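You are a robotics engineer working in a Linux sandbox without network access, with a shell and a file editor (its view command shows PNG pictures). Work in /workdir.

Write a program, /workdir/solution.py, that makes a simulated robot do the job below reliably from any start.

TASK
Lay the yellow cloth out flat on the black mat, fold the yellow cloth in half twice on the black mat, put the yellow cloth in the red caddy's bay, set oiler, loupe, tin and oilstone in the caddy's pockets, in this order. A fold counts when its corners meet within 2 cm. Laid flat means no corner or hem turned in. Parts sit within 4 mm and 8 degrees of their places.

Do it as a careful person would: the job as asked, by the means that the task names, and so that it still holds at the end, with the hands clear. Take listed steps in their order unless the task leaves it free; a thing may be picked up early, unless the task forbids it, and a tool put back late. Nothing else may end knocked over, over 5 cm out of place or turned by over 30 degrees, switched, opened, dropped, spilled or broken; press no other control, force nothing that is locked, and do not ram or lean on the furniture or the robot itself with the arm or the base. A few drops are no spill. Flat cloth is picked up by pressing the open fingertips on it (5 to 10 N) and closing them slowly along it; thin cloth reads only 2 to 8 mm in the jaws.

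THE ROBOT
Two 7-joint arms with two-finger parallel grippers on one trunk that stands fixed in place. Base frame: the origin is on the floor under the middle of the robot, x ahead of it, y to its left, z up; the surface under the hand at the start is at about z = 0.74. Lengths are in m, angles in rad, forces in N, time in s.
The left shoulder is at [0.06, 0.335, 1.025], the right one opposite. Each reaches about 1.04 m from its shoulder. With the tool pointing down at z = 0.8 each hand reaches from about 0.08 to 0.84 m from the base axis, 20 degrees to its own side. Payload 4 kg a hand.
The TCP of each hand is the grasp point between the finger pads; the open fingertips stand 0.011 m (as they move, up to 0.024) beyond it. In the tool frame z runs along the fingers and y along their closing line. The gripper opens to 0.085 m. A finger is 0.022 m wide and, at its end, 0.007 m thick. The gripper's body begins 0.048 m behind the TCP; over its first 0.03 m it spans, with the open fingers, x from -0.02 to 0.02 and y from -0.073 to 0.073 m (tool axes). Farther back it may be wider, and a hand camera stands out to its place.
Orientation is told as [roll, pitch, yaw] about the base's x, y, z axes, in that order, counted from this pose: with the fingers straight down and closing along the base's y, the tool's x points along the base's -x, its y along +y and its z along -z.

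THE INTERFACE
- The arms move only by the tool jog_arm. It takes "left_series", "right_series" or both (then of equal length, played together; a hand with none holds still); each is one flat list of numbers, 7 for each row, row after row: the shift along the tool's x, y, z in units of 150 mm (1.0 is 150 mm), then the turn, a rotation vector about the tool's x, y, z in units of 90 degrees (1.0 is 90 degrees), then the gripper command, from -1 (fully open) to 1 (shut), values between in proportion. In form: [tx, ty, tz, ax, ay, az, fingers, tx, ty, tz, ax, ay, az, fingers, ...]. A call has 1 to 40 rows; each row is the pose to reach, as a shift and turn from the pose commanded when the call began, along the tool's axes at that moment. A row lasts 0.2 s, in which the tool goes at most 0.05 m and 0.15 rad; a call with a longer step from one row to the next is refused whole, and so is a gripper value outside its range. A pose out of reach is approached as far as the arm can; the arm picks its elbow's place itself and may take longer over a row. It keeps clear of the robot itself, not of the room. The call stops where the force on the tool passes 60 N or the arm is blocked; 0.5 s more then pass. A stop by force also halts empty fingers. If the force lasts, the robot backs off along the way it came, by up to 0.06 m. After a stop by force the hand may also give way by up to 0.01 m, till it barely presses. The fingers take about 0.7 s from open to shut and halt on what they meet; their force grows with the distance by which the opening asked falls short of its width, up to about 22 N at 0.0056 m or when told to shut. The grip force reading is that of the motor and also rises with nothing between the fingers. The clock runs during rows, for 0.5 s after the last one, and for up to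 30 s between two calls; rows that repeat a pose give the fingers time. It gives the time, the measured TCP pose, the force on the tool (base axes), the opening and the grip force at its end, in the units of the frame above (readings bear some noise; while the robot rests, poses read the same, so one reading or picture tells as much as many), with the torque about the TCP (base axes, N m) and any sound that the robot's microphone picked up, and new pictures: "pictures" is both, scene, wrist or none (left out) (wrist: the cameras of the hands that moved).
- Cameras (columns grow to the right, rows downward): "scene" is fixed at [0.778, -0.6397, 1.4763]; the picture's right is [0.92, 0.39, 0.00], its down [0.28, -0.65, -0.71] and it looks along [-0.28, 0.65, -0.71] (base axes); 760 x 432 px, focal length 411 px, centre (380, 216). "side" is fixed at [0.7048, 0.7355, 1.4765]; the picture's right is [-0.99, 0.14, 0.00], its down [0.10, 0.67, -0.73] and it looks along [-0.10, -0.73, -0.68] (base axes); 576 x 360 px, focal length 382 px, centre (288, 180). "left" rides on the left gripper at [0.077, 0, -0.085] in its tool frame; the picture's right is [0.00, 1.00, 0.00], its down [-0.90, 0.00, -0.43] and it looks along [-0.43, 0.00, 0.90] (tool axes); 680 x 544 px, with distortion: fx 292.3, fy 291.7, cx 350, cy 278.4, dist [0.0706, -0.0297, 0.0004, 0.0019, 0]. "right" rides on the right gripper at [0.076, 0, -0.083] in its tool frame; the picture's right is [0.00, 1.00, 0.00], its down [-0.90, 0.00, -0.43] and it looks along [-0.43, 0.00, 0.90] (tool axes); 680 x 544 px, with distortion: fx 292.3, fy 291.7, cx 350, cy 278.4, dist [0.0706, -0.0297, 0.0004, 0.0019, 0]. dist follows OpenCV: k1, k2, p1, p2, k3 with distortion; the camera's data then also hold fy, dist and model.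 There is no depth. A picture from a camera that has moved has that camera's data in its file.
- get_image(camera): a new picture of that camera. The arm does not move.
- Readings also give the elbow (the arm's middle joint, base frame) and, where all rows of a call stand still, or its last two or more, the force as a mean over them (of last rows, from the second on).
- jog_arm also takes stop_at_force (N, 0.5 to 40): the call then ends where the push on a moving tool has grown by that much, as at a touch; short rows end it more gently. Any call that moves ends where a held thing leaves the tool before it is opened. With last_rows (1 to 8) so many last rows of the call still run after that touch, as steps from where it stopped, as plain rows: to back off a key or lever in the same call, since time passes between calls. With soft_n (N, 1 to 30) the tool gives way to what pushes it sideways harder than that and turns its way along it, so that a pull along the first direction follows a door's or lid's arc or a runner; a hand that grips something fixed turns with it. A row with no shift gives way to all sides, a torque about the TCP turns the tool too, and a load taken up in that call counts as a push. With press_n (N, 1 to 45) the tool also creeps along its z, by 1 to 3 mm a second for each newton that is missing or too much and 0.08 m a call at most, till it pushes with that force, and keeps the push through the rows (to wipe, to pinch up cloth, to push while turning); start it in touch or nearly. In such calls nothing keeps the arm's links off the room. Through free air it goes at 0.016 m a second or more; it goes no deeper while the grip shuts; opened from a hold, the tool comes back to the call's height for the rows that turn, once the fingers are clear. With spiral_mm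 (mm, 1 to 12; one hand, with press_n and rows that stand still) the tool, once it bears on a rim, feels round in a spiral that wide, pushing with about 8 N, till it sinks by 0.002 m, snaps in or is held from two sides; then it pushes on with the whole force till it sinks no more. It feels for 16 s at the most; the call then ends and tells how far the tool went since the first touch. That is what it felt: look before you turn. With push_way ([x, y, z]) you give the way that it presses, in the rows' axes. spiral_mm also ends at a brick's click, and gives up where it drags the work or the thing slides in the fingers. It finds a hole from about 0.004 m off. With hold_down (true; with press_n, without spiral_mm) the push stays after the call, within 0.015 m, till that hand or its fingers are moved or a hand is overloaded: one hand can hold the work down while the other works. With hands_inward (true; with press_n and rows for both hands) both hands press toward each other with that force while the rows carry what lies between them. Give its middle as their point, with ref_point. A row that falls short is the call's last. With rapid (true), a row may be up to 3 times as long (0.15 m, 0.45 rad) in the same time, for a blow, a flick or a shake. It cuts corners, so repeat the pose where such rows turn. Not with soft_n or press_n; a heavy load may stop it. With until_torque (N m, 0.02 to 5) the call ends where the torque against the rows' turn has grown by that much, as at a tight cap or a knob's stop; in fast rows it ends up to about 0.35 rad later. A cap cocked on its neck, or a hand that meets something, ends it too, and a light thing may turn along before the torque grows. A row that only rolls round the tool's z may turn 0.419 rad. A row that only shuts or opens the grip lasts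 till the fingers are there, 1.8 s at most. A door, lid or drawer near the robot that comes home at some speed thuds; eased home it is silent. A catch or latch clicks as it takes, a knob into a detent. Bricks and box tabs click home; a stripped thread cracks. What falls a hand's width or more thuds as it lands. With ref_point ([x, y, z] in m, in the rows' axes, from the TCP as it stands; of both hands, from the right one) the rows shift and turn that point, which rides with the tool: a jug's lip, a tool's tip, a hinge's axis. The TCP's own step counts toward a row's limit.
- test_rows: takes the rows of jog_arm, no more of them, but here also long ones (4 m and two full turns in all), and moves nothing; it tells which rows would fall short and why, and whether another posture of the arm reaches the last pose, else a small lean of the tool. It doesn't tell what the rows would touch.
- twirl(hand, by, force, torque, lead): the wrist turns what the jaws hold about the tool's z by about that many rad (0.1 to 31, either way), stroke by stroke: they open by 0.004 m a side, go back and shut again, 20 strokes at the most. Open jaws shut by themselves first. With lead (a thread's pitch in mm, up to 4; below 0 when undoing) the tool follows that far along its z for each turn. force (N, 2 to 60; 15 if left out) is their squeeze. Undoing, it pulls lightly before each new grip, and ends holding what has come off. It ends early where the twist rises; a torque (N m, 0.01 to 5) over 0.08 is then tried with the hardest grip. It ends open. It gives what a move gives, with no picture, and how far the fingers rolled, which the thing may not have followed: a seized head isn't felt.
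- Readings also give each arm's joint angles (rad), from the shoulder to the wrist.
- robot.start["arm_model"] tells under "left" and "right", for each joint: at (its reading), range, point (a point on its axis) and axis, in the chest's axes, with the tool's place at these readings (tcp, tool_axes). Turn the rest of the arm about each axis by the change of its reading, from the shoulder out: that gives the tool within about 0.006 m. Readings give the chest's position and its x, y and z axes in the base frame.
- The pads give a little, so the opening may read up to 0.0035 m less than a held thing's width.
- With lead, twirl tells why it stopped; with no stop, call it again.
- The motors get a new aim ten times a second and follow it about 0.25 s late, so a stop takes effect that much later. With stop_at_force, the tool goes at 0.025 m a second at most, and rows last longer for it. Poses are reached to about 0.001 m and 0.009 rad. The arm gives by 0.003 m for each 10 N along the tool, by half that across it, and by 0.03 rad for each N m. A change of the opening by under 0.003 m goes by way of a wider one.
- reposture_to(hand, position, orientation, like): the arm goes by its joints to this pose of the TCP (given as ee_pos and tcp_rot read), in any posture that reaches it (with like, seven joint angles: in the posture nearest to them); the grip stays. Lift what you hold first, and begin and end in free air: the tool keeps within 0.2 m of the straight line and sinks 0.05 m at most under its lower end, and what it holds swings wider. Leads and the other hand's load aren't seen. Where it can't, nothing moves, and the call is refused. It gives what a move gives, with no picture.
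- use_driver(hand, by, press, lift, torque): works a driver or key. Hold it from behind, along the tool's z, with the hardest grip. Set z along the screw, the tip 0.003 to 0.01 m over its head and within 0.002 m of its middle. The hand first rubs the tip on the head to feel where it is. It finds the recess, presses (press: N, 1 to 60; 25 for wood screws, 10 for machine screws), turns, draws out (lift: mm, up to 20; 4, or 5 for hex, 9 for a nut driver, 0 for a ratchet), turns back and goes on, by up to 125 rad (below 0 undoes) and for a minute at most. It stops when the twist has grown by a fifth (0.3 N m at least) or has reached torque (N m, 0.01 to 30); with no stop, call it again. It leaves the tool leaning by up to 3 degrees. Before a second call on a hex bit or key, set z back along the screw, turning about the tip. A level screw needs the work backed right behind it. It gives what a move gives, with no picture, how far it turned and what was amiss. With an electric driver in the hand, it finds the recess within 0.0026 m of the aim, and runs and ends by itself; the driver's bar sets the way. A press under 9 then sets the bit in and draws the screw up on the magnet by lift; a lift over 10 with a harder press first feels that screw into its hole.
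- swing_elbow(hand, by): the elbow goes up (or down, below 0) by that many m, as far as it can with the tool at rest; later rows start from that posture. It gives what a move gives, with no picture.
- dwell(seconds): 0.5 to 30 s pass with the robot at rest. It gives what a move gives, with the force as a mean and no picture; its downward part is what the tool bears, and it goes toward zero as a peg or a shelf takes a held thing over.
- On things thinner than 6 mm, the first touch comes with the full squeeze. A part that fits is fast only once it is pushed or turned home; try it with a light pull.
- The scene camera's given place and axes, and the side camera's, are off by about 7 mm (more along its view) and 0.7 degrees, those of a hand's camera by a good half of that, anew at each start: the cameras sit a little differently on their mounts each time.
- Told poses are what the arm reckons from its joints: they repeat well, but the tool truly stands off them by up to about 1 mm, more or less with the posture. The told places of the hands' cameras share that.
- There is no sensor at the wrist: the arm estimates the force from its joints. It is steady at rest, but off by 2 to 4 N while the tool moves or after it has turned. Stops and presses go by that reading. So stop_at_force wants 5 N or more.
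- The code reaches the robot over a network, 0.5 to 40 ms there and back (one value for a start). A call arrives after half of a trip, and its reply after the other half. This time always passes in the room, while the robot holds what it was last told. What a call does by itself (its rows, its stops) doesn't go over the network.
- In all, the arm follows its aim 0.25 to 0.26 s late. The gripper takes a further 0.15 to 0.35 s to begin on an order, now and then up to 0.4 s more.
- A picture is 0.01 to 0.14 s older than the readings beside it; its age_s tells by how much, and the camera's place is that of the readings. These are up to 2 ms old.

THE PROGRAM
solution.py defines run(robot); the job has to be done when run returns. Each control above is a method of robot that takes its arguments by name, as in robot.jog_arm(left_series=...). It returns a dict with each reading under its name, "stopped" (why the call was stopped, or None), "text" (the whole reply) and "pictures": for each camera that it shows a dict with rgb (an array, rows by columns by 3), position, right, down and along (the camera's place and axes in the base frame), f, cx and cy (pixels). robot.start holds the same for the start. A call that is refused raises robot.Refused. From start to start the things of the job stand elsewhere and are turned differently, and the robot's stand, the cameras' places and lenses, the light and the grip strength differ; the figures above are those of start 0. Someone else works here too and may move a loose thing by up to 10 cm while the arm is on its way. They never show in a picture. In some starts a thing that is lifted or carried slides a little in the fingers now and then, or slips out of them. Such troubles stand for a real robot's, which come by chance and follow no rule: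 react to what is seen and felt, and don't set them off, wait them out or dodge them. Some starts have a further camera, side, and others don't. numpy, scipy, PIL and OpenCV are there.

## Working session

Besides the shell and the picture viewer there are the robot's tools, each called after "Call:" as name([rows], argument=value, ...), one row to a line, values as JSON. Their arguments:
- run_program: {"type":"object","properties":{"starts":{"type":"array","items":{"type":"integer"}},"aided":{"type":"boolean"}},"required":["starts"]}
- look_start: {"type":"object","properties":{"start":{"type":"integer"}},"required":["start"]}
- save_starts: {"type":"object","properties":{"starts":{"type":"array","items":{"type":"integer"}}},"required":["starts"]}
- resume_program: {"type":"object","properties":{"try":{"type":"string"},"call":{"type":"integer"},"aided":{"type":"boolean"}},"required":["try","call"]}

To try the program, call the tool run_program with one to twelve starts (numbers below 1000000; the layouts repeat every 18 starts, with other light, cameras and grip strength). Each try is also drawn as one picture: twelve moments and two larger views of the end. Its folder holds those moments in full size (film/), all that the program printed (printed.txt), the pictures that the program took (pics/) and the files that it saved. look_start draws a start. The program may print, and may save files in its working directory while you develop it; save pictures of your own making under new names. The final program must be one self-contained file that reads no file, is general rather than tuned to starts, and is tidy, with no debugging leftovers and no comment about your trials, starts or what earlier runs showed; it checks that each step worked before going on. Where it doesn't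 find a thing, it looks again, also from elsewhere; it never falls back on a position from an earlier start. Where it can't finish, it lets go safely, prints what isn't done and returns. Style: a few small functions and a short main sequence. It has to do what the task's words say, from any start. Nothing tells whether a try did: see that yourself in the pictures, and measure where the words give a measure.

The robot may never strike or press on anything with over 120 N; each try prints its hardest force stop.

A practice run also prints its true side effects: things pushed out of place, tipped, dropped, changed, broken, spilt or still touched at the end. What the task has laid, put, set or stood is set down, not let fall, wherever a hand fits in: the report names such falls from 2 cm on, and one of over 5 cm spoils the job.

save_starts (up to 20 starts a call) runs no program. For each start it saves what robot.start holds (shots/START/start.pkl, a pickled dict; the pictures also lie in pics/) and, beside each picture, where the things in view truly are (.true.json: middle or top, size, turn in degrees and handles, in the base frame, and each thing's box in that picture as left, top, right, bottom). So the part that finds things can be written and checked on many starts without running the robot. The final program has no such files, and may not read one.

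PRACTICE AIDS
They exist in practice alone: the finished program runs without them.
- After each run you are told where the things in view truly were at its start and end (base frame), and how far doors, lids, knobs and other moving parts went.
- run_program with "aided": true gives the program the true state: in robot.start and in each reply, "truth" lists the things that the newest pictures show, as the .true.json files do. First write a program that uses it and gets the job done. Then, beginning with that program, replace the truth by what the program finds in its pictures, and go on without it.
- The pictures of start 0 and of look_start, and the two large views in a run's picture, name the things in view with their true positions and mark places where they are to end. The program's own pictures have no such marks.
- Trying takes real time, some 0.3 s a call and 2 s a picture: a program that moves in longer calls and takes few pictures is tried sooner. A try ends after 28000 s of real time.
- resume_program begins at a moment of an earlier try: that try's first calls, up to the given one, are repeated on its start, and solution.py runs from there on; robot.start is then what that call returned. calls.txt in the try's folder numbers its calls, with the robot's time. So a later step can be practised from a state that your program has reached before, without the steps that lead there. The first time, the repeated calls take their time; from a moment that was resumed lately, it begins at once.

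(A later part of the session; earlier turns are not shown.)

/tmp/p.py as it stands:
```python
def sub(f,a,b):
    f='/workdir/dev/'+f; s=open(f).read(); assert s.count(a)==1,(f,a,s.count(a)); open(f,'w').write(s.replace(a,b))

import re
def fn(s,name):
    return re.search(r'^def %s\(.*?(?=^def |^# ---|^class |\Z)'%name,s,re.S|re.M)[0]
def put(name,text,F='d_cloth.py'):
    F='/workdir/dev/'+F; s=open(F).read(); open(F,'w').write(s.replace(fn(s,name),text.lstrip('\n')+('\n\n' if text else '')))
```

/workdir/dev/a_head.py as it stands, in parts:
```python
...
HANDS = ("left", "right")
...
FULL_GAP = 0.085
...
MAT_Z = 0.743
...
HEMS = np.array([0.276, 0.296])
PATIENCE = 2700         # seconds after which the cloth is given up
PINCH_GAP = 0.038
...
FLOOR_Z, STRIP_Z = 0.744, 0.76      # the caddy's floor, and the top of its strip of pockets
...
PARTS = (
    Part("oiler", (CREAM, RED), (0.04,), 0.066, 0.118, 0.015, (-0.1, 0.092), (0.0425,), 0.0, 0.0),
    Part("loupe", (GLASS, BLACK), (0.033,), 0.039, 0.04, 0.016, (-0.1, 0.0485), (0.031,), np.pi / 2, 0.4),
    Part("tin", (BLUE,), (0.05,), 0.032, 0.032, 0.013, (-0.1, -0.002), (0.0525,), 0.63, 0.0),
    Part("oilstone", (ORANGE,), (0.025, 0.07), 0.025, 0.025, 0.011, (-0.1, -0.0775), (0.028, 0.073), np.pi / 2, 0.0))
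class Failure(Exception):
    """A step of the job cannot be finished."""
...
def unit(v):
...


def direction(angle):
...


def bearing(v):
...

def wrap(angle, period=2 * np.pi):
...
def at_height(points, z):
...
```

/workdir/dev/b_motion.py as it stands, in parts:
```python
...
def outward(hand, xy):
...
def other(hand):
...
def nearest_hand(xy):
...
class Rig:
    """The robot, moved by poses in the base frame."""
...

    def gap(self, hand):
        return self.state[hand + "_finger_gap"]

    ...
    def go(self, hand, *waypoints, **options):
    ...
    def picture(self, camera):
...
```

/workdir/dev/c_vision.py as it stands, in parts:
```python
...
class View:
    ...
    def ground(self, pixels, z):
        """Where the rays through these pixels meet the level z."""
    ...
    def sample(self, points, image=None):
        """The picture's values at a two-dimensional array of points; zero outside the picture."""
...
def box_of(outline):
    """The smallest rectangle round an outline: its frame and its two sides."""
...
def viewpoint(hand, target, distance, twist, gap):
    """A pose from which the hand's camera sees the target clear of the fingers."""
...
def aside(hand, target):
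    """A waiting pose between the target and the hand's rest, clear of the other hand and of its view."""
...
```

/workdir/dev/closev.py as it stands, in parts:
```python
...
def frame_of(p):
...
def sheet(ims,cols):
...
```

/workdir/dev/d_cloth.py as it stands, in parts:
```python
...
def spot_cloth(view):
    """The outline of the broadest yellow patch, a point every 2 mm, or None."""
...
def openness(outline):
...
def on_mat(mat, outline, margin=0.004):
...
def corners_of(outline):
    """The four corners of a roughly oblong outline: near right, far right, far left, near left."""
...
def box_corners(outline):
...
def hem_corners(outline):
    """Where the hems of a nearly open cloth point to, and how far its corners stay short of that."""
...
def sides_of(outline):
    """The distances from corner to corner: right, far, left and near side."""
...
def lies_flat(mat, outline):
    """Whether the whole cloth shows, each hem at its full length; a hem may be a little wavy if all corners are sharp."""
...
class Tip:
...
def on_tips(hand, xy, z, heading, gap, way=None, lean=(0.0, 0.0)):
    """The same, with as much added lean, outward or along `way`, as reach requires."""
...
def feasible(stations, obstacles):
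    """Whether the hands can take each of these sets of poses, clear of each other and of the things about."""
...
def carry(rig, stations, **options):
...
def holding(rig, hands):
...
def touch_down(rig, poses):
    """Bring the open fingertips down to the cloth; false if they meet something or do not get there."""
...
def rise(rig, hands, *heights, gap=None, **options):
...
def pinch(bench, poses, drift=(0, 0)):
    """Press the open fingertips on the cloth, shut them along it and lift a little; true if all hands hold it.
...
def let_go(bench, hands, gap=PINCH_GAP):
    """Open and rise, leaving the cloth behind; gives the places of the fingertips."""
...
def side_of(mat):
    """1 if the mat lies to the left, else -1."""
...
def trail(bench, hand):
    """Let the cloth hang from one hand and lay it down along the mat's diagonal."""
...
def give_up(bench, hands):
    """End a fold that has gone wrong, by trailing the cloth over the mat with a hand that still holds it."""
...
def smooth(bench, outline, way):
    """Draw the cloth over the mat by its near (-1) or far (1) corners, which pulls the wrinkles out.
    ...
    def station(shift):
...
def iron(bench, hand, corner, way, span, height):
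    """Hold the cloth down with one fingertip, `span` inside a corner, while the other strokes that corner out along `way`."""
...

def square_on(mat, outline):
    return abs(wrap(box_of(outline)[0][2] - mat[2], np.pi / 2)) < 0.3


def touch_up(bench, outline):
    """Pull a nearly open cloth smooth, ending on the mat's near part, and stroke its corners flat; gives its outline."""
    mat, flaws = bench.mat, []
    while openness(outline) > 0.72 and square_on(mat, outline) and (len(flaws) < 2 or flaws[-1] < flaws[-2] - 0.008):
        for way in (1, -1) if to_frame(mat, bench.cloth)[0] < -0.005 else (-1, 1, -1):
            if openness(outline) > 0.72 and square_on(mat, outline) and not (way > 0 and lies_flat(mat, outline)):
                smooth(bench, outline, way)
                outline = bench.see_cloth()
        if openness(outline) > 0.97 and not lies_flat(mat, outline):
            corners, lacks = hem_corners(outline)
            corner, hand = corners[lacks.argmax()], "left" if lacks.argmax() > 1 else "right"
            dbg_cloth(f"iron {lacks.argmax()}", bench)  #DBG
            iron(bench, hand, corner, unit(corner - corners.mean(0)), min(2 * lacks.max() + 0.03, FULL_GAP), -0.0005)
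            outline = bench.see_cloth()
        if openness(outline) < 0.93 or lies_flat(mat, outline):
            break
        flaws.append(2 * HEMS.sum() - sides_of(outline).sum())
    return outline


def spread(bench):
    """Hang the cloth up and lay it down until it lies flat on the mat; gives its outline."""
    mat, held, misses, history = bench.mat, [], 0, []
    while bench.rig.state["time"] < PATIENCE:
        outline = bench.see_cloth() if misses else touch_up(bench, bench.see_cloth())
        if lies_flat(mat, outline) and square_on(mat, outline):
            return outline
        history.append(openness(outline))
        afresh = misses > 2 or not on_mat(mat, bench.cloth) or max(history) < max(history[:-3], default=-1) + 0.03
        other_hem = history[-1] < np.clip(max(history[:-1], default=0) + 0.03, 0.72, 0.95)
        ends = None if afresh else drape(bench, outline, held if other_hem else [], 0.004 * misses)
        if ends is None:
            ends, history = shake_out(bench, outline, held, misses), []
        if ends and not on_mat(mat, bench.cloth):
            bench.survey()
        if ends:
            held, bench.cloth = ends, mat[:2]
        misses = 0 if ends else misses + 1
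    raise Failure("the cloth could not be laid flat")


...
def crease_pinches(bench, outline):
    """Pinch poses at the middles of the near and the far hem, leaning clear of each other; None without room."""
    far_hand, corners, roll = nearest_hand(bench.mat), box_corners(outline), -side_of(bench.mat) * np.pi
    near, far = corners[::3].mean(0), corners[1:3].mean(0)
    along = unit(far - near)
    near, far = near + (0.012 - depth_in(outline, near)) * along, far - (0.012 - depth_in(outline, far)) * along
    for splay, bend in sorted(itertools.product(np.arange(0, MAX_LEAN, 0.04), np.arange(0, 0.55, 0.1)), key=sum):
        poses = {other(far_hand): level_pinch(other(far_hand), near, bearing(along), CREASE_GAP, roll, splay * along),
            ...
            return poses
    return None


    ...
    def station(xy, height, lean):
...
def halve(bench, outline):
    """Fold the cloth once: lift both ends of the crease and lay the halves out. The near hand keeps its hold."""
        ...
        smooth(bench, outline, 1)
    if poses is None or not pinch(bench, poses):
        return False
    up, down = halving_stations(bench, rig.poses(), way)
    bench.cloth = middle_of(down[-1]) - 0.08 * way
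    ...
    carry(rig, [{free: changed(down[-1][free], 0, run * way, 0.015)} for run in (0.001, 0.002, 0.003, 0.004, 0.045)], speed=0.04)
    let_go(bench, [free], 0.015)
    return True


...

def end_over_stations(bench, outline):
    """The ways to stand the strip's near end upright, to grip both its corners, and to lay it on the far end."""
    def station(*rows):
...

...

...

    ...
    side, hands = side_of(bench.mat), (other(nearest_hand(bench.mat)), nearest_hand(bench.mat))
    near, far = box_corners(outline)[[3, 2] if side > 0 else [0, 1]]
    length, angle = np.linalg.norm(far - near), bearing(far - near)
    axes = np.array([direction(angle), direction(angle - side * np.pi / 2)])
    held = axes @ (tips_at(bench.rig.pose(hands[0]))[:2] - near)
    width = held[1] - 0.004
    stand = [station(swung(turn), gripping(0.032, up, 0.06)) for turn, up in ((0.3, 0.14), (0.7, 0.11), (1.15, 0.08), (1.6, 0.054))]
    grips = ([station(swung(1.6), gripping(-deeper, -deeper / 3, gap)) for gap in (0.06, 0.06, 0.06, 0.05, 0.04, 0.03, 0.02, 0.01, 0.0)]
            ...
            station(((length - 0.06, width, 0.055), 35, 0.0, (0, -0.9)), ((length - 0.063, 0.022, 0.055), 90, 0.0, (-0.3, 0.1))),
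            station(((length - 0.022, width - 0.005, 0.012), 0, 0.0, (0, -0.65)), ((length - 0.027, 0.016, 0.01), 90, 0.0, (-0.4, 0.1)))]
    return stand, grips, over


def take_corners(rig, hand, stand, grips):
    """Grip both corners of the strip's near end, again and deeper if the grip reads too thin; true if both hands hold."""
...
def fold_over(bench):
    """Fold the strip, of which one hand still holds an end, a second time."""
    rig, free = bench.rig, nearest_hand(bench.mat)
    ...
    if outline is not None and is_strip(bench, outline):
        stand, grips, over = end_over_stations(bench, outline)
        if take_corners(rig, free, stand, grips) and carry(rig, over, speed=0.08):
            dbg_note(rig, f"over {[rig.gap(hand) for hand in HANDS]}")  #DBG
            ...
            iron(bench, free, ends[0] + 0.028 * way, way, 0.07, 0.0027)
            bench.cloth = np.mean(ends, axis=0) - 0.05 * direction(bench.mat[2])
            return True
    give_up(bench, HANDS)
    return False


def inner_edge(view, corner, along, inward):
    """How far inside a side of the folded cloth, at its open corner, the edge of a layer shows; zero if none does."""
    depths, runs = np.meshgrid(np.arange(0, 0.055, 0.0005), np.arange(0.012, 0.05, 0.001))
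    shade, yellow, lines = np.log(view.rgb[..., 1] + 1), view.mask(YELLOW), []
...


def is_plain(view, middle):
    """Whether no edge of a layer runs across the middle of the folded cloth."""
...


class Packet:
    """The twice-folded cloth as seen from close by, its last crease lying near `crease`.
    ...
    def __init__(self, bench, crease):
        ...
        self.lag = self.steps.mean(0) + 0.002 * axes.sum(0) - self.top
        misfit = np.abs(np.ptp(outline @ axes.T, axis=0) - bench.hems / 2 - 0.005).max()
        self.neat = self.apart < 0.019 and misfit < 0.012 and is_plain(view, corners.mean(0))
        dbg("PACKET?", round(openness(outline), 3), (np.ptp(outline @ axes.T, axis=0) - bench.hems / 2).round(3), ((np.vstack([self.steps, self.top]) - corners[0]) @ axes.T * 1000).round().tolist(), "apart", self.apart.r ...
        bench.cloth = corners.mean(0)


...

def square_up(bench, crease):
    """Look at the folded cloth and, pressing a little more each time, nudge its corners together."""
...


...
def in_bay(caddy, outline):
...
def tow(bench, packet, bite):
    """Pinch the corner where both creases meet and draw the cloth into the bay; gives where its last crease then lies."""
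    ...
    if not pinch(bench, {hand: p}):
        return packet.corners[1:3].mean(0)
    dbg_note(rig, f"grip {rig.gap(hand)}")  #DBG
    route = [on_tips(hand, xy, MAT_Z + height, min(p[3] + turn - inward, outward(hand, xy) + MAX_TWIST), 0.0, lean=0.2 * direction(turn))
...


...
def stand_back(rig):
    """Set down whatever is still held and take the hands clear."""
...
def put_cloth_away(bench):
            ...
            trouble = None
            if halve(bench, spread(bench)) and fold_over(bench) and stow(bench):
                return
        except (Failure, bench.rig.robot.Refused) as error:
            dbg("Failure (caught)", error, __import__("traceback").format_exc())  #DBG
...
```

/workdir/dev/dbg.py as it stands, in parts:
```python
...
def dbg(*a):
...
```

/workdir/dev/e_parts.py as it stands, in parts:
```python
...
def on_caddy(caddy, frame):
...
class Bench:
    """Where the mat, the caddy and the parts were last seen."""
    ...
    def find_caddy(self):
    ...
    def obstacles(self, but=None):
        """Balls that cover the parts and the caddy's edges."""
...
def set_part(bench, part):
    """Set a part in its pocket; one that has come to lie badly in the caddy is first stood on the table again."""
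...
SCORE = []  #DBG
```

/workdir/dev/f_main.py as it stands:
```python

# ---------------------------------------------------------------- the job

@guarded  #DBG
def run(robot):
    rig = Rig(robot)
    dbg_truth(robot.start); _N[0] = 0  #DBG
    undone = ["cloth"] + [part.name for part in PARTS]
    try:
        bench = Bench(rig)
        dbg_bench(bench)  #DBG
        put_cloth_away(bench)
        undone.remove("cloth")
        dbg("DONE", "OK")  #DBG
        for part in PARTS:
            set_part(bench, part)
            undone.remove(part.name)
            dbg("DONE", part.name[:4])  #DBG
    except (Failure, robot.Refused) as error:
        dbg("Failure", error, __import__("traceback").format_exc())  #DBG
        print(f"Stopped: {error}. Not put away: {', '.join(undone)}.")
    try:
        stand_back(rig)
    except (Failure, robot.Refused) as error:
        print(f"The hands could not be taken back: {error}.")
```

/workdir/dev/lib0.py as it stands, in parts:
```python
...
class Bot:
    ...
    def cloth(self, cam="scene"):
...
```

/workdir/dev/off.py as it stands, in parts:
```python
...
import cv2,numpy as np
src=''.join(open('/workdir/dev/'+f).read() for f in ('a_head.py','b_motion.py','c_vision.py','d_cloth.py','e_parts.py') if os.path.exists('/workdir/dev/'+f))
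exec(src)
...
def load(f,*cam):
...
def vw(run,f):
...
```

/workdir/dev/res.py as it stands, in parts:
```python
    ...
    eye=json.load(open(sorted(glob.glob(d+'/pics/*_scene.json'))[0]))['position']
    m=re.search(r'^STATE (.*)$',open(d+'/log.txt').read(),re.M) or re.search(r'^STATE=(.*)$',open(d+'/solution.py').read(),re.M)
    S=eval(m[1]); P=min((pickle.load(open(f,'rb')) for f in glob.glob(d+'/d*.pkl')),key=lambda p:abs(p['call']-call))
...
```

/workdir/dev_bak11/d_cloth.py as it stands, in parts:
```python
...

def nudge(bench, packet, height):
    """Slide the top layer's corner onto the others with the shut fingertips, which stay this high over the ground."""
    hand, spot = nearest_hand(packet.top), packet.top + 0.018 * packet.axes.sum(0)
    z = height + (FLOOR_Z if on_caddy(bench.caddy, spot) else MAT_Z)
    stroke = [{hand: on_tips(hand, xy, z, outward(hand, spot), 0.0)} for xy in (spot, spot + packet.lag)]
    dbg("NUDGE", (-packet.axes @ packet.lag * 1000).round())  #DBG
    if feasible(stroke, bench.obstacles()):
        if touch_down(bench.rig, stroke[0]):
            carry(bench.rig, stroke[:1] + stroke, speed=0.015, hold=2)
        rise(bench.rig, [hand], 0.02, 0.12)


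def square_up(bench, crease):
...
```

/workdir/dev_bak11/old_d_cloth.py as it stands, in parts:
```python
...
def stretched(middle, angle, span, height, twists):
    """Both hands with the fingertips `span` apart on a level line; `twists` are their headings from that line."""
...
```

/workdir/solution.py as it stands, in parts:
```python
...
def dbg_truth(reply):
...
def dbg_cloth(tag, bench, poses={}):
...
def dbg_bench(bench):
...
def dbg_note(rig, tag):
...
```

```bash
cd /workdir; python3 - <<'E'
exec(open('/tmp/p.py').read())
F='d_cloth.py'
sub(F,"nearest_hand(bench.mat), box_corners(outline), -side_of","nearest_hand(bench.mat), corners_of(outline), -side_of")
sub(F,'''def end_over_stations(bench, outline):
    """The ways to stand the strip's near end upright, to grip both its corners, and to lay it on the far end."""''',
'''def end_over_stations(bench, near, far):
    """The ways to stand the strip's near end upright, to grip both its open corners, and to lay them on the far ones."""''')
sub(F,'''    near, far = box_corners(outline)[[3, 2] if side > 0 else [0, 1]]
    length, angle''','''    length, angle''')
sub(F,'''    width = held[1] - 0.004
''','''    # Once let go, the corners fall on further if the strip is askew, and so looks too long, or if the arm is stretched.
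    fall = 1.6 * np.clip(length - bench.hems[0] - 0.008, -0.001, 0.007) + 0.1 * np.clip(far[0] - 0.8, -0.03, 0.03)
    length, width, inset = length - fall, held[1] - 0.004 - fall / 3, 0.017 - fall / 3
''')
sub(F,"station(((length - 0.022, width - 0.005, 0.012), 0, 0.0, (0, -0.65)), ((length - 0.027, 0.016, 0.01), 90, 0.0, (-0.4, 0.1)))]",
      "station(((length - 0.02, width - 0.004, 0.012), 0, 0.0, (0, -0.65)), ((length - 0.025, inset, 0.01), 90, 0.0, (-0.4, 0.1)))]")
sub(F,'''    """Fold the strip, of which one hand still holds an end, a second time."""''','''    """Fold the strip, of which one hand still holds an end, a second time; gives the packet if it came out well."""''')
sub(F,'''        stand, grips, over = end_over_stations(bench, outline)
''','''        near, far = box_corners(outline)[[3, 2] if free == "left" else [0, 1]]
        stand, grips, over = end_over_stations(bench, near, far)
''')
sub(F,'''direction(bench.mat[2])
            return True
    give_up(bench, HANDS)
    return False
''','''direction(bench.mat[2])
            packet, hidden = Packet(bench, (near + far) / 2 + (ends[-1] - ends[0]) / 2), near + bench.hems[0] * unit(far - near)
            dbg("UNDER", (packet.axes @ (packet.steps[0] - hidden) * 1000).round(), "ex", round((np.linalg.norm(far - near) - bench.hems[0]) * 1000))  #DBG
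            return square_up(bench, packet) if np.linalg.norm(packet.steps[0] - hidden) < 0.0175 else None
    give_up(bench, HANDS)
    return None
''')
sub(F,"np.arange(0, 0.055, 0.0005), np.arange(0.012","np.arange(0, 0.032, 0.0005), np.arange(0.012")
put('is_plain','''
def is_plain(view, corner, axes):
    """Whether no edge of a layer runs across the inner part of the folded cloth."""
    ticks = np.arange(0.028, 0.105, 0.001)
    shade = np.log(view.sample(at_height(corner + np.dstack(np.meshgrid(ticks, ticks)) @ axes, MAT_Z + 0.004))[..., 1] + 1)
    return np.percentile(np.hypot(*np.gradient(ndimage.gaussian_filter(shade, 1) - ndimage.gaussian_filter(shade, 5))), 99.5) < 0.06
''')
sub(F,'''        misfit = np.abs(np.ptp(outline @ axes.T, axis=0) - bench.hems / 2 - 0.005).max()
        self.neat = self.apart < 0.019 and misfit < 0.012 and is_plain(view, corners.mean(0))
''','''        self.crease, bench.cloth = corners[1:3].mean(0), corners.mean(0)
        # Drawn into the bay the cloth lies tighter, and is wider only if its upper half has slid aside.
        spare, most = np.ptp(outline @ axes.T, axis=0) - bench.hems / 2, (0.017, 0.0105 if on_caddy(bench.caddy, bench.cloth) else 0.018)
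        self.neat = self.apart < 0.0205 and np.all((-0.007 < spare) & (spare < most)) and is_plain(view, corners[0], axes)
''')
sub(F,'''self.apart.round(3))  #DBG
        bench.cloth = corners.mean(0)
''','''self.apart.round(3))  #DBG
''')
put('nudge','''
def nudge(bench, packet, height):
    """Slide the top layer's corner onto the others with the shut fingertips, which stay this high over the ground."""
    hand, spot = nearest_hand(packet.top), packet.top + 0.018 * packet.axes.sum(0)
    z = height + (FLOOR_Z if on_caddy(bench.caddy, spot) else MAT_Z)
    stroke = [{hand: on_tips(hand, xy, z, outward(hand, spot), 0.0)} for xy in (spot, spot + packet.lag)]
    dbg("NUDGE", (-packet.axes @ packet.lag * 1000).round())  #DBG
    if feasible(stroke, bench.obstacles()):
        if touch_down(bench.rig, stroke[0]):
            carry(bench.rig, stroke[:1] + stroke, speed=0.015, hold=2)
        rise(bench.rig, [hand], 0.02, 0.12)
''')
put('square_up','''
def square_up(bench, packet):
    """Nudge the corners of the folded cloth together; gives the packet as it then lies, or None if it is not neat."""
    for height in (0.003, 0.0024):
        if 0.013 < packet.apart < 0.03 and np.linalg.norm(packet.lag) > 0.006:
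            nudge(bench, packet, height)
            packet = Packet(bench, packet.crease)
    return packet if packet.neat else None
''')
sub(F,"        return packet.corners[1:3].mean(0)\n","        return packet.crease\n")
put('stow','''
def stow(bench, packet):
    """Put the folded cloth in the bay; false if it does not get there well folded."""
    bench.find_caddy()
    for bite in (0.003, 0.007, 0.011, 0.005, 0.009):
        packet = square_up(bench, Packet(bench, tow(bench, packet, bite)))
        bench.find_caddy()
        if packet is None or in_bay(bench.caddy, packet.outline):
            return packet is not None
    return False
''')
sub(F,'''            if halve(bench, spread(bench)) and fold_over(bench) and stow(bench):
                return
''','''            packet = halve(bench, spread(bench)) and fold_over(bench)
            if packet and stow(bench, packet):
                return
''')
put('square_on','''
def nearly_open(mat, outline):
    """Whether the cloth lies square to the mat, and open enough to be pulled smooth."""
    frame, sides = box_of(outline)
    return abs(wrap(frame[2] - mat[2], np.pi / 2)) < 0.3 and openness(outline) > (0.62 if sides.min() > 0.225 else 0.72)
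''')
sub(F,"while openness(outline) > 0.72 and square_on(mat, outline) and","while nearly_open(mat, outline) and")
sub(F,"if openness(outline) > 0.72 and square_on(mat, outline) and not","if nearly_open(mat, outline) and not")
sub(F,"if lies_flat(mat, outline) and square_on(mat, outline):","if lies_flat(mat, outline) and nearly_open(mat, outline):")
sub('a_head.py',"PATIENCE = 2700 ","PATIENCE = 3600 ")
E
cat > /tmp/ev5.py <<'E'
exec(open('/workdir/dev/closev.py').read())
ims=[]
for a,b in pickle.load(open('/tmp/trans.pkl','rb')):
    if 0.6<openness(a['outline'])<0.72 and nearly_open(a['mat'],a['outline']): ims.append(cv2.resize(cv2.imread(a['f'][:-3]+'jpg'),(150,150),interpolation=cv2.INTER_AREA))
sheet(ims,12); print(len(ims))
V=[]
for p in P:
    c,ax=frame_of(p); v=vw(p['run'],p['file']); t=(p['K'][0][:2]-c[0])@ax.T*1000
    ticks = np.arange(0.028, 0.105, 0.001)
    shade = np.log(v.sample(at_height(c[0] + np.dstack(np.meshgrid(ticks, ticks)) @ ax, MAT_Z + 0.004))[..., 1] + 1)
    V.append((t.max(),np.percentile(np.hypot(*np.gradient(ndimage.gaussian_filter(shade, 1) - ndimage.gaussian_filter(shade, 5))), 99.5)*1000))
V=np.array(V); print(np.sort(V[V[:,0]<24,1])[-6:].round(),V[V[:,0]>40].round().tolist())
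E
python3 /tmp/ev5.py
```

```text
44
[26. 27. 28. 31. 33. 33.] [[61.0, 161.0], [60.0, 88.0], [141.0, 192.0], [122.0, 196.0], [166.0, 131.0], [165.0, 132.0], [164.0, 127.0], [163.0, 129.0]]
```

View /tmp/m.png

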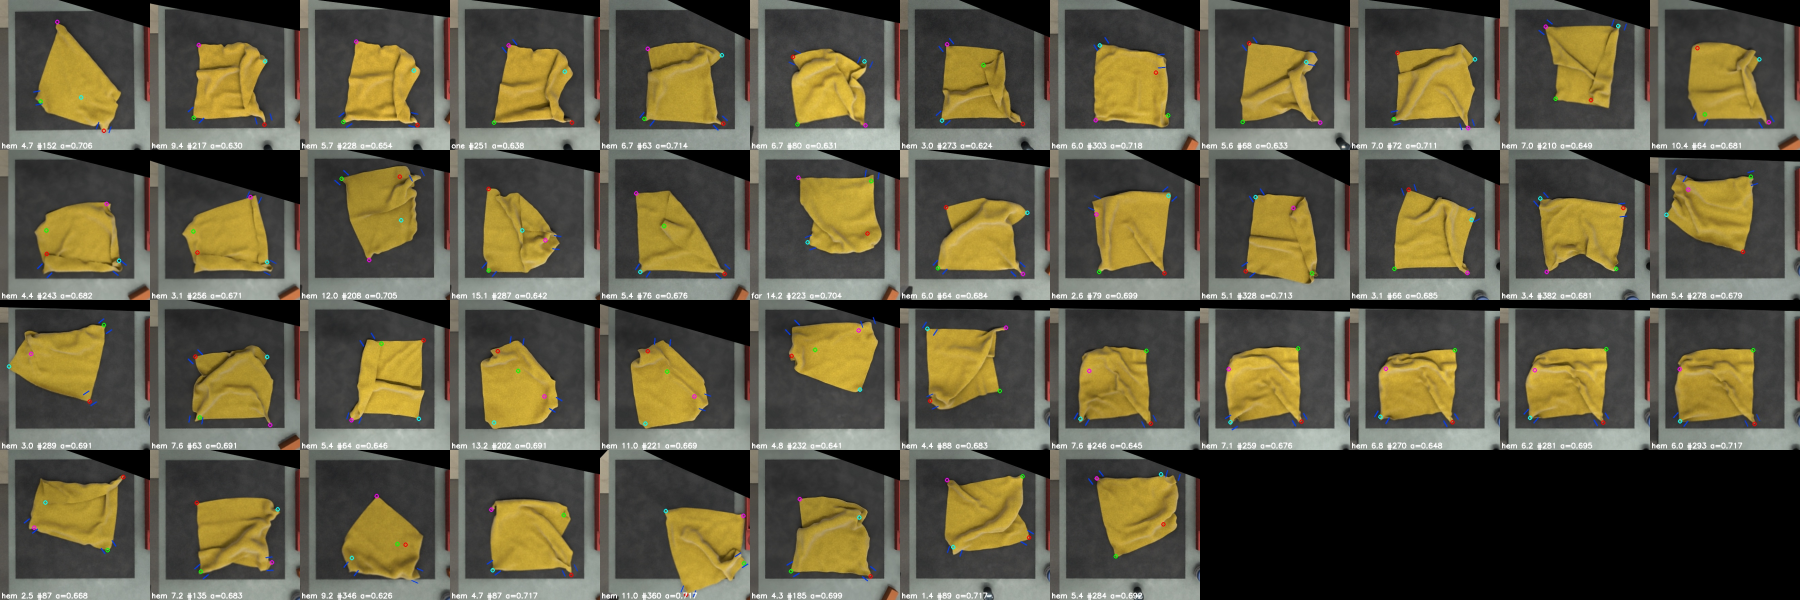

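```bash
cd /workdir; python3 - <<'E'
exec(open('/tmp/p.py').read())
put('nearly_open','''
def nearly_open(mat, outline):
    """Whether the cloth lies square to the mat, and open enough to be pulled smooth."""
    askew = abs(wrap(box_of(outline)[0][2] - mat[2], np.pi / 2))
    return askew < 0.3 and openness(outline) > (0.62 if sides_of(outline).min() > 0.195 else 0.72)
''')
E
python3 /tmp/ev5.py; sed -n '/^def is_strip/,$p' dev/d_cloth.py
```

```text
24
[26. 27. 28. 31. 33. 33.] [[61.0, 161.0], [60.0, 88.0], [141.0, 192.0], [122.0, 196.0], [166.0, 131.0], [165.0, 132.0], [164.0, 127.0], [163.0, 129.0]]
def is_strip(bench, outline):
    """Whether the cloth lies folded once, corner on corner."""
    side = side_of(bench.mat)
    misfit = np.abs(sides_of(outline)[[1 + side, 1]] - bench.hems * [1, 0.5] - 0.001).max()
    lack = hem_corners(outline)[1][1 + (side > 0)]
    dbg("STRIP?", round(openness(outline), 3), sides_of(outline).round(3), f"{misfit * 1000:.0f}/{lack * 1000:.0f}")  #DBG
    return on_mat(bench.mat, outline, 0) and misfit < 0.008 and lack < 0.0095 and 0.48 < openness(outline) < 0.54


def end_over_stations(bench, near, far):
    """The ways to stand the strip's near end upright, to grip both its open corners, and to lay them on the far ones."""
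    def station(*rows):
        return arranged({hand: (near + place[:2] @ axes, MAT_Z + place[2], angle + side * np.radians(heading), gap, lean @ axes)
                         for hand, (place, heading, gap, lean) in zip(hands, rows)}, bench.obstacles())

    def swung(turn):
        middle, radius = (held[0] + held[1]) / 2, (held[1] - held[0]) / 2
        place = middle - radius * np.cos(turn), middle + radius * np.cos(turn), np.sqrt(2) * radius * np.sin(turn)
        return place, 180 - 28 * turn, 0.0, (-0.2 * turn, -0.6)

    def gripping(back, up, gap):
        return (0.02 - back, 0.02 - back, 0.004 + up), 135, gap, (0.49, 0.49)

    # Places are given from the open near corner: along the strip, toward its crease, and up.
    side, hands = side_of(bench.mat), (other(nearest_hand(bench.mat)), nearest_hand(bench.mat))
    length, angle = np.linalg.norm(far - near), bearing(far - near)
    axes = np.array([direction(angle), direction(angle - side * np.pi / 2)])
    held = axes @ (tips_at(bench.rig.pose(hands[0]))[:2] - near)
    # Once let go, the corners fall on further if the strip is askew, and so looks too long, or if the arm is stretched.
    fall = 1.6 * np.clip(length - bench.hems[0] - 0.008, -0.001, 0.007) + 0.1 * np.clip(far[0] - 0.8, -0.03, 0.03)
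    length, width, inset = length - fall, held[1] - 0.004 - fall / 3, 0.017 - fall / 3
    stand = [station(swung(turn), gripping(0.032, up, 0.06)) for turn, up in ((0.3, 0.14), (0.7, 0.11), (1.15, 0.08), (1.6, 0.054))]
    grips = ([station(swung(1.6), gripping(-deeper, -deeper / 3, gap)) for gap in (0.06, 0.06, 0.06, 0.05, 0.04, 0.03, 0.02, 0.01, 0.0)]
             for deeper in (0, 0.007))
    over = [station(((0.085, 0.1, 0.09), 120, 0.0, (-0.1, -0.9)), ((0.06, 0.026, 0.065), 110, 0.0, (0.4, 0.25))),
            station(((length / 2, width, 0.11), 90, 0.0, (0, -1.1)), ((length / 2, 0.025, 0.11), 90, 0.0, (0, 0.1))),
            station(((length - 0.06, width, 0.055), 35, 0.0, (0, -0.9)), ((length - 0.063, 0.022, 0.055), 90, 0.0, (-0.3, 0.1))),
            station(((length - 0.02, width - 0.004, 0.012), 0, 0.0, (0, -0.65)), ((length - 0.025, inset, 0.01), 90, 0.0, (-0.4, 0.1)))]
    return stand, grips, over


def take_corners(rig, hand, stand, grips):
    """Grip both corners of the strip's near end, again and deeper if the grip reads too thin; true if both hands hold."""
    rig.go(hand, stand[0][hand])
    for before, grip in zip((stand, []), grips):
        if not carry(rig, before + grip, speed=0.07, hold=3) or rig.gap(hand) > TWO_CORNERS:
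            break
        dbg("REGRIP", rig.gap(hand))  #DBG
    return holding(rig, HANDS) == list(HANDS)


def fold_over(bench):
    """Fold the strip, of which one hand still holds an end, a second time; gives the packet if it came out well."""
    rig, free = bench.rig, nearest_hand(bench.mat)
    rig.go(free, viewpoint(free, bench.cloth, 0.4, 1.5 * side_of(bench.mat), FULL_GAP))
    outline = spot_cloth(rig.picture(free))
    dbg_cloth("strip", bench)  #DBG
    if outline is not None and is_strip(bench, outline):
        near, far = box_corners(outline)[[3, 2] if free == "left" else [0, 1]]
        stand, grips, over = end_over_stations(bench, near, far)
        if take_corners(rig, free, stand, grips) and carry(rig, over, speed=0.08):
            dbg_note(rig, f"over {[rig.gap(hand) for hand in HANDS]}")  #DBG
            ends = let_go(bench, (free, other(free)), 0.03)
            dbg_note(rig, "over released")  #DBG
            way = direction(bearing(ends[0] - ends[-1]) - side_of(bench.mat) * 1.3)
            iron(bench, free, ends[0] + 0.028 * way, way, 0.07, 0.0027)
            bench.cloth = np.mean(ends, axis=0) - 0.05 * direction(bench.mat[2])
            packet, hidden = Packet(bench, (near + far) / 2 + (ends[-1] - ends[0]) / 2), near + bench.hems[0] * unit(far - near)
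            dbg("UNDER", (packet.axes @ (packet.steps[0] - hidden) * 1000).round(), "ex", round((np.linalg.norm(far - near) - bench.hems[0]) * 1000))  #DBG
            return square_up(bench, packet) if np.linalg.norm(packet.steps[0] - hidden) < 0.0175 else None
    give_up(bench, HANDS)
    return None


def inner_edge(view, corner, along, inward):
    """How far inside a side of the folded cloth, at its open corner, the edge of a layer shows; zero if none does."""
    depths, runs = np.meshgrid(np.arange(0, 0.032, 0.0005), np.arange(0.012, 0.05, 0.001))
    shade, yellow, lines = np.log(view.rgb[..., 1] + 1), view.mask(YELLOW), []
    for slope in np.linspace(-0.2, 0.2, 9):
        points = at_height(corner + np.dstack([runs, depths + slope * (runs - 0.006)]) @ [along, inward], MAT_Z + 0.003)
        inside = ndimage.minimum_filter1d(view.sample(points, yellow) > 0.99, 9)
        line = np.median(ndimage.gaussian_filter1d(view.sample(points, shade), 1.5, order=1) * inside, axis=0)
        lines.append(np.abs(line - ndimage.median_filter(line, 25)))
    line = np.max(lines, axis=0)
    return depths[0, (line > 0.011) & (line == ndimage.maximum_filter1d(line, 25))].max(initial=0)


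def is_plain(view, corner, axes):
    """Whether no edge of a layer runs across the inner part of the folded cloth."""
    ticks = np.arange(0.028, 0.105, 0.001)
    shade = np.log(view.sample(at_height(corner + np.dstack(np.meshgrid(ticks, ticks)) @ axes, MAT_Z + 0.004))[..., 1] + 1)
    return np.percentile(np.hypot(*np.gradient(ndimage.gaussian_filter(shade, 1) - ndimage.gaussian_filter(shade, 5))), 99.5) < 0.06


class Packet:
    """The twice-folded cloth as seen from close by, its last crease lying near `crease`.

    Its `corners` begin with the open one, followed by the crease's ends. At the open one, the top layer
    ends at `top`, and the two outermost layers at `steps`.
    """

    def __init__(self, bench, crease):
        view = look(bench.rig, nearest_hand(bench.cloth), bench.cloth, 0.27)
        self.outline = outline = spot_cloth(view)
        if outline is None:
            raise Failure("the folded cloth is not where it was laid")
        dbg_cloth("close", bench)  #DBG
        turns = [np.roll(box_corners(outline)[::side_of(bench.mat)], k, 0) for k in range(4)]
        self.corners = corners = min(turns, key=lambda turn: np.linalg.norm(turn[1:3].mean(0) - crease))
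        self.axes = axes = np.array([unit(corners[k] - corners[0]) for k in (1, 3)])
        self.steps = outline[np.argmin(outline @ axes.T @ [[3, 1], [1, 3]], axis=0)]
        self.top = corners[0] + [inner_edge(view, corners[0], *axes[::-1]), inner_edge(view, corners[0], *axes)] @ axes
        if depth_in(outline, self.top) < 0:
            self.top = outline[np.linalg.norm(outline - self.top, axis=1).argmin()]
        self.apart = max(np.linalg.norm(a - b) for a, b in itertools.combinations([self.top, *self.steps], 2))
        self.lag = self.steps.mean(0) + 0.002 * axes.sum(0) - self.top
        self.crease, bench.cloth = corners[1:3].mean(0), corners.mean(0)
        # Drawn into the bay the cloth lies tighter, and is wider only if its upper half has slid aside.
        spare, most = np.ptp(outline @ axes.T, axis=0) - bench.hems / 2, (0.017, 0.0105 if on_caddy(bench.caddy, bench.cloth) else 0.018)
        self.neat = self.apart < 0.0205 and np.all((-0.007 < spare) & (spare < most)) and is_plain(view, corners[0], axes)
        dbg("PACKET?", round(openness(outline), 3), (np.ptp(outline @ axes.T, axis=0) - bench.hems / 2).round(3), ((np.vstack([self.steps, self.top]) - corners[0]) @ axes.T * 1000).round().tolist(), "apart", self.apart.round(3))  #DBG


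def nudge(bench, packet, height):
    """Slide the top layer's corner onto the others with the shut fingertips, which stay this high over the ground."""
    hand, spot = nearest_hand(packet.top), packet.top + 0.018 * packet.axes.sum(0)
    z = height + (FLOOR_Z if on_caddy(bench.caddy, spot) else MAT_Z)
    stroke = [{hand: on_tips(hand, xy, z, outward(hand, spot), 0.0)} for xy in (spot, spot + packet.lag)]
    dbg("NUDGE", (-packet.axes @ packet.lag * 1000).round())  #DBG
    if feasible(stroke, bench.obstacles()):
        if touch_down(bench.rig, stroke[0]):
            carry(bench.rig, stroke[:1] + stroke, speed=0.015, hold=2)
        rise(bench.rig, [hand], 0.02, 0.12)


def square_up(bench, packet):
    """Nudge the corners of the folded cloth together; gives the packet as it then lies, or None if it is not neat."""
    for height in (0.003, 0.0024):
        if 0.013 < packet.apart < 0.03 and np.linalg.norm(packet.lag) > 0.006:
            nudge(bench, packet, height)
            packet = Packet(bench, packet.crease)
    return packet if packet.neat else None


# ---------------------------------------------------------------- stowing

def in_bay(caddy, outline):
    return np.all(np.abs(to_frame(caddy, outline) - BAY) < BAY_SIDES / 2)


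def tow_route(caddy, start, inward):
    """Places, heights and directions that draw the folded cloth along an arc, over the rim and squarely into the bay."""
    first, last = start + TOW_ARM * direction(inward), from_frame(caddy, BAY - [0.008, 0.006])
    route = [(first, turn) for turn in np.arange(inward, caddy[2] + np.pi / 4, 0.3)]
    bend = min(caddy[2] + TOW_END - inward, TOW_END - np.pi / 4)
    for part in np.linspace(0.1, 1, 10):
        middle = first + part * (last - first) - bend / 2 * part * (1 - part) * leftward(last - first)
        route.append((middle, caddy[2] + TOW_END - (1 - part) * bend))
    route = [(middle - TOW_ARM * direction(turn), turn) for middle, turn in route]
    return [(xy, min(np.interp(to_frame(caddy, xy)[1], [0.12, 0.3], [0.07, 0.025]), 0.005 + 0.55 * np.linalg.norm(xy - route[-1][0])), turn)
            for xy, turn in route]


def tow(bench, packet, bite):
    """Pinch the corner where both creases meet and draw the cloth into the bay; gives where its last crease then lies."""
    rig, hand, way = bench.rig, nearest_hand(bench.caddy), -unit(packet.axes.sum(0))
    spot = packet.corners[2] + (np.min((packet.outline - packet.corners[2]) @ way) + bite) * way
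    inward = 1 + wrap(bearing(way) - 1)
    p = level_pinch(hand, spot, inward, 2 * bite + 0.03, bench.caddy[2] + TOW_END - inward, 0.2 * way)
    dbg_cloth("stow", bench, {hand: p})  #DBG
    if not pinch(bench, {hand: p}):
        return packet.crease
    dbg_note(rig, f"grip {rig.gap(hand)}")  #DBG
    route = [on_tips(hand, xy, MAT_Z + height, min(p[3] + turn - inward, outward(hand, xy) + MAX_TWIST), 0.0, lean=0.2 * direction(turn))
             for xy, height, turn in tow_route(bench.caddy, spot, inward)]
    rig.go(hand, *route, speed=0.08)
    end, turn = tips_at(rig.pose(hand))[:2], rig.pose(hand)[3] - p[3] + inward
    bench.cloth = end + TOW_ARM * direction(turn)
    release(rig, hand, 0.025)
    return end + 0.07 * direction(turn + side_of(bench.mat) * np.pi / 4)


def stow(bench, packet):
    """Put the folded cloth in the bay; false if it does not get there well folded."""
    bench.find_caddy()
    for bite in (0.003, 0.007, 0.011, 0.005, 0.009):
        packet = square_up(bench, Packet(bench, tow(bench, packet, bite)))
        bench.find_caddy()
        if packet is None or in_bay(bench.caddy, packet.outline):
            return packet is not None
    return False


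def stand_back(rig):
    """Set down whatever is still held and take the hands clear."""
    for hand in HANDS:
        if rig.grip[hand] == 0 and rig.gap(hand) > EMPTY:
            rig.go(hand, changed(rig.pose(hand), MAT_Z + 0.012 - tips_at(rig.pose(hand))[2]), stop_at_force=6)
        if rig.pose(hand)[2] < 0.88:
            release(rig, hand, np.clip(rig.gap(hand) + 0.008, 0.03, FULL_GAP))
    rig.travel({hand: rest_pose(hand) for hand in HANDS})


def put_cloth_away(bench):
    """Spread, fold and stow the cloth, beginning anew whenever a step does not come out right."""
    trouble = None
    for _ in range(20):
        try:
            if trouble:
                stand_back(bench.rig)
            trouble = None
            packet = halve(bench, spread(bench)) and fold_over(bench)
            if packet and stow(bench, packet):
                return
        except (Failure, bench.rig.robot.Refused) as error:
            dbg("Failure (caught)", error, __import__("traceback").format_exc())  #DBG
            trouble = error
    raise Failure(trouble or "the cloth could not be folded and stowed")
```

View /tmp/m.png

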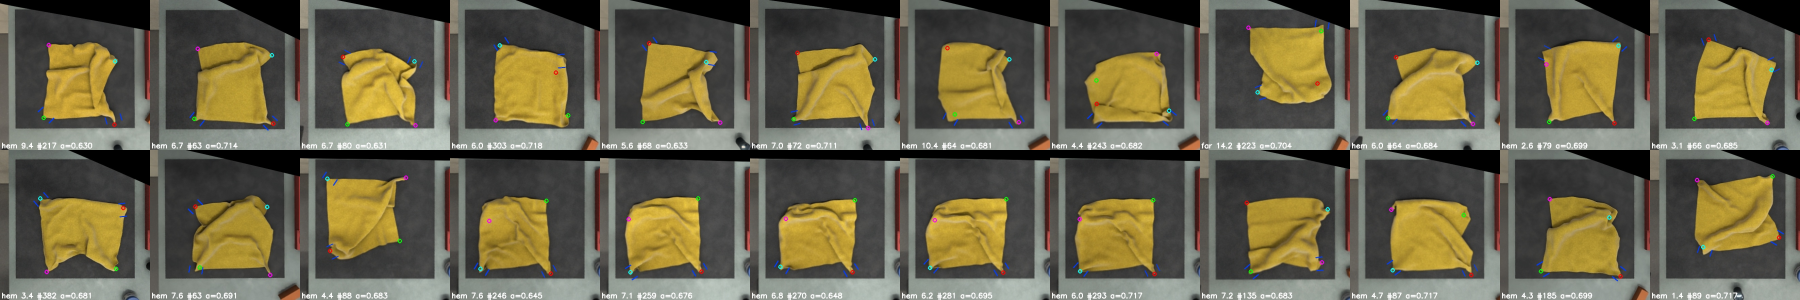

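```bash
cd /workdir; python3 - <<'E'
exec(open('/tmp/p.py').read())
F='d_cloth.py'
sub('b_motion.py','''    def gap(self, hand):
''','''    def report(self, news):
        print(f"{self.state['time']:5.0f} s: {news}")
        dbg("NEWS", news)  #DBG

    def gap(self, hand):
''')
put('give_up','''
def give_up(bench, reason):
    """End a fold that has gone wrong, by trailing the cloth over the mat with a hand that still holds it."""
    dbg("SLIP give up", bench.rig.state["stopped"], [bench.rig.gap(hand) for hand in HANDS])  #DBG
    keep = holding(bench.rig, HANDS)[:1]
    let_go(bench, [hand for hand in HANDS if hand not in keep])
    if keep:
        trail(bench, *keep)
    bench.cloth = bench.mat[:2]
    raise Failure(reason)
''')
sub(F,'''nearly_open(mat, outline):
            return outline
''','''nearly_open(mat, outline):
            bench.rig.report("the cloth lies flat")
            return outline
''')
sub(F,'''    if poses is None or not pinch(bench, poses):
        return False
''','''    if poses is None or not pinch(bench, poses):
        raise Failure("the cloth could not be taken up for the first fold")
''')
sub(F,'''        give_up(bench, HANDS)
        return False
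''','''        give_up(bench, "the first fold was cut short")
''')
sub(F,'''    let_go(bench, [free], 0.015)
    return True
''','''    let_go(bench, [free], 0.015)
''')
put('fold_over','''
def fold_over(bench):
    """Fold the strip, of which one hand still holds an end, a second time; gives the packet."""
    rig, free = bench.rig, nearest_hand(bench.mat)
    near, far = strip_ends(bench, free)
    stand, grips, over = end_over_stations(bench, near, far)
    if not (take_corners(rig, free, stand, grips) and carry(rig, over, speed=0.08)):
        give_up(bench, "the second fold was cut short")
    dbg_note(rig, f"over {[rig.gap(hand) for hand in HANDS]}")  #DBG
    ends = let_go(bench, (free, other(free)), 0.03)
    dbg_note(rig, "over released")  #DBG
    way = direction(bearing(ends[0] - ends[-1]) - side_of(bench.mat) * 1.3)
    iron(bench, free, ends[0] + 0.028 * way, way, 0.07, 0.0027)
    bench.cloth = np.mean(ends, axis=0) - 0.05 * direction(bench.mat[2])
    packet, covered = Packet(bench, bench.cloth + (near - far) / 4), near + bench.hems[0] * unit(far - near)
    dbg("UNDER", (packet.axes @ (packet.steps[0] - covered) * 1000).round(), "ex", round((np.linalg.norm(far - near) - bench.hems[0]) * 1000))  #DBG
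    beside = np.linalg.norm(packet.steps[0] - covered)
    if beside > 0.0175:
        raise Failure(f"the upper corners lie {1000 * beside:.0f} mm beside the lower ones")
    return square_up(bench, packet)
''')
put('is_strip','''
def is_strip(bench, outline):
    """Whether the cloth lies folded once, corner on corner."""
    side = side_of(bench.mat)
    misfit = np.abs(sides_of(outline)[[1 + side, 1]] - bench.hems * [1, 0.5] - 0.001).max()
    lack = hem_corners(outline)[1][1 + (side > 0)]
    dbg("STRIP?", round(openness(outline), 3), sides_of(outline).round(3), f"{misfit * 1000:.0f}/{lack * 1000:.0f}")  #DBG
    return on_mat(bench.mat, outline, 0) and misfit < 0.008 and lack < 0.0095 and 0.48 < openness(outline) < 0.54


def strip_ends(bench, hand):
    """Check the first fold with this hand's camera; gives the near and the far end of the strip's open side."""
    bench.rig.go(hand, viewpoint(hand, bench.cloth, 0.4, 1.5 * side_of(bench.mat), FULL_GAP))
    outline = spot_cloth(bench.rig.picture(hand))
    dbg_cloth("strip", bench)  #DBG
    if outline is None or not is_strip(bench, outline):
        give_up(bench, "the corners of the first fold do not meet")
    return box_corners(outline)[[3, 2] if hand == "left" else [0, 1]]
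''')
sub(F,'''    """Nudge the corners of the folded cloth together; gives the packet as it then lies, or None if it is not neat."""''',
      '''    """Nudge the corners of the folded cloth together and check them; gives the packet as it then lies."""''')
sub(F,'''    return packet if packet.neat else None
''','''    bench.rig.report(f"the corners that show meet within {1000 * packet.apart:.0f} mm")
    if not packet.neat:
        raise Failure("the cloth is not neatly folded")
    return packet
''')
put('stow','''
def stow(bench, packet):
    """Put the folded cloth in the bay, and check that it lies there still well folded."""
    bench.find_caddy()
    for bite in (0.003, 0.007, 0.011, 0.005, 0.009):
        packet = square_up(bench, Packet(bench, tow(bench, packet, bite)))
        bench.find_caddy()
        if in_bay(bench.caddy, packet.outline):
            return
    raise Failure("the cloth did not get into the bay")
''')
put('put_cloth_away','''
def put_cloth_away(bench):
    """Spread, fold and stow the cloth, beginning anew whenever a step does not come out right."""
    for attempt in range(20):
        try:
            if attempt:
                stand_back(bench.rig)
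            halve(bench, spread(bench))
            stow(bench, fold_over(bench))
            return
        except (Failure, bench.rig.robot.Refused) as error:
            bench.rig.report(error)
        if bench.rig.state["time"] > PATIENCE:
            break
    raise Failure("the cloth could not be folded and stowed")
''')
open('/workdir/dev/f_main.py','w').write('''

# ---------------------------------------------------------------- the job

@guarded  #DBG
def run(robot):
    rig, undone = Rig(robot), ["cloth"] + [part.name for part in PARTS]
    dbg_truth(robot.start); _N[0] = 0  #DBG
    try:
        bench = Bench(rig)
        dbg_bench(bench)  #DBG
        put_cloth_away(bench)
        rig.report(f"the {undone.pop(0)} lies in the bay")
        dbg("DONE", "OK")  #DBG
        for part in PARTS:
            set_part(bench, part)
            rig.report(f"the {undone.pop(0)} sits in its pocket")
            dbg("DONE", part.name[:4])  #DBG
    except (Failure, robot.Refused) as error:
        dbg("Failure", error, __import__("traceback").format_exc())  #DBG
        rig.report(f"stopped, {error}; not put away: {', '.join(undone)}")
    try:
        stand_back(rig)
    except (Failure, robot.Refused) as error:
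        rig.report(f"the hands could not be taken back, {error}")
''')
E
cat > dev/final.sh <<'E'
#!/bin/bash
cd /workdir; python3 - <<'P'
import re
s=''.join(open('dev/'+f).read()+'\n\n' for f in('a_head.py','b_motion.py','c_vision.py','d_cloth.py','e_parts.py','f_main.py'))
s=''.join(l for l in s.splitlines(True) if '#DBG' not in l)
open('solution.py','w').write(re.sub(r'\n{4,}','\n\n\n',s).rstrip()+'\n')
P
python3 dev/lint.py solution.py; grep -n -i "dbg\|LAST\b\|SCORE\[\|truth" solution.py | grep -v " last"; wc -l solution.py; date
E
chmod +x dev/final.sh; dev/final.sh; cat dev/fake.py; cat dev/lint.py; sed -n 60,75p runs/121_start93/calls.txt; ls runs/121_start93/pics | grep png | tr '\n' ' ' | cut -c1-900
```

```text
unused: []
248:                rows[hand] += list(np.linspace(last[hand], goal, int(count) + 2)[1:])
1191:        middle = first + part * (last - first) - bend / 2 * part * (1 - part) * leftward(last - first)
1563 solution.py
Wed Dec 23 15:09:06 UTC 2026
# kinematic stand-in for the robot, to catch slips in the code before a real try
import pickle,glob,json,numpy as np
from scipy.spatial.transform import Rotation as R_
class Fake:
    class Refused(Exception): pass
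    def __init__(s,n):
        s.start=pickle.load(open(f'/workdir/shots/{n}/start.pkl','rb'))
        s.start['truth']=[t for f in glob.glob(f'/workdir/shots/{n}/pics/*.true.json') for t in json.load(open(f))['things']]
        s.st=dict(s.start)
    def jog_arm(s,**k):
        s.st=dict(s.st); D=np.diag([-1.,1,-1])
        for h in ('left','right'):
            if h+'_series' in k:
                rows=np.array(k[h+'_series']).reshape(-1,7); assert len(rows)<=40
                pr=np.vstack([np.zeros(7),rows])
                assert np.linalg.norm(np.diff(pr[:,:3],axis=0),axis=1).max()*.15<=.05,'step'
                Rs=R_.from_rotvec(pr[:,3:6]*np.pi/2); assert (Rs[:-1].inv()*Rs[1:]).magnitude().max()<=.15,'turn'
                A=R_.from_euler('xyz',s.st[h+'_tcp_rot']).as_matrix()@D
                s.st[h+'_ee_pos']=list(s.st[h+'_ee_pos']+A@rows[-1,:3]*.15)
                s.st[h+'_tcp_rot']=list(R_.from_matrix(A@Rs[-1].as_matrix()@D).as_euler('xyz'))
                s.st[h+'_finger_gap']=max((1-rows[-1,6])/2*.085,.002)
        s.st['time']+=.2*len(rows)+.5
        return s.st
import dis,sys,builtins,types
src=open(sys.argv[1]).read(); code=compile(src,'s','exec'); g={}; exec(code,g); used=set()
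def walk(c):
    for i in dis.get_instructions(c):
        if i.opname in('LOAD_GLOBAL','LOAD_NAME'):
            used.add(i.argval)
            if i.opname=='LOAD_GLOBAL' and i.argval not in g and not hasattr(builtins,i.argval): print('UNDEFINED',i.argval,'in',c.co_name)
    for k in c.co_consts:
        if isinstance(k,types.CodeType): walk(k)
walk(code); print('unused:',[n for n in g if n not in used and not n.startswith('__') and n!='run'])
60 149.5 s jog_arm
61 151.6 s jog_arm
62 151.6 s get_image
63 155.0 s jog_arm
64 155.0 s get_image
65 158.5 s jog_arm
66 160.4 s jog_arm
67 163.0 s jog_arm
68 164.1 s jog_arm
69 167.8 s jog_arm
70 169.3 s jog_arm
71 172.0 s jog_arm
72 172.1 s get_image
73 175.2 s jog_arm
74 177.1 s jog_arm
75 179.6 s jog_arm
000_left.png 000_right.png 000_scene.png 000_side.png 005_left.png 008_left.png 010_left.png 013_left.png 016_right.png 018_right.png 021_right.png 023_right.png 024_scene.png 026_right.png 029_right.png 031_right.png 033_right.png 050_right.png 052_left.png 067_left.png 080_left.png 082_left.png 092_left.png 102_left.png 117_left.png 122_scene.png 125_scene.png 127_left.png 135_left.png 137_right.png 144_scene.png 150_right.png 152_right.png 154_right.png 168_right.png 170_left.png 172_left.png 184_left.png 197_left.png 209_left.png 221_left.png 233_left.png 242_left.png 250_left.png 258_left.png 267_left.png 275_left.png 283_left.png 291_left.png 300_left.png 307_left.png 316_left.png 318_left.png 330_left.png 338_left.png 346_left.png 355_left.png 367_left.png 369_left.png 377_left.png 386_left.png 398_left.png 410_left.png 
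```

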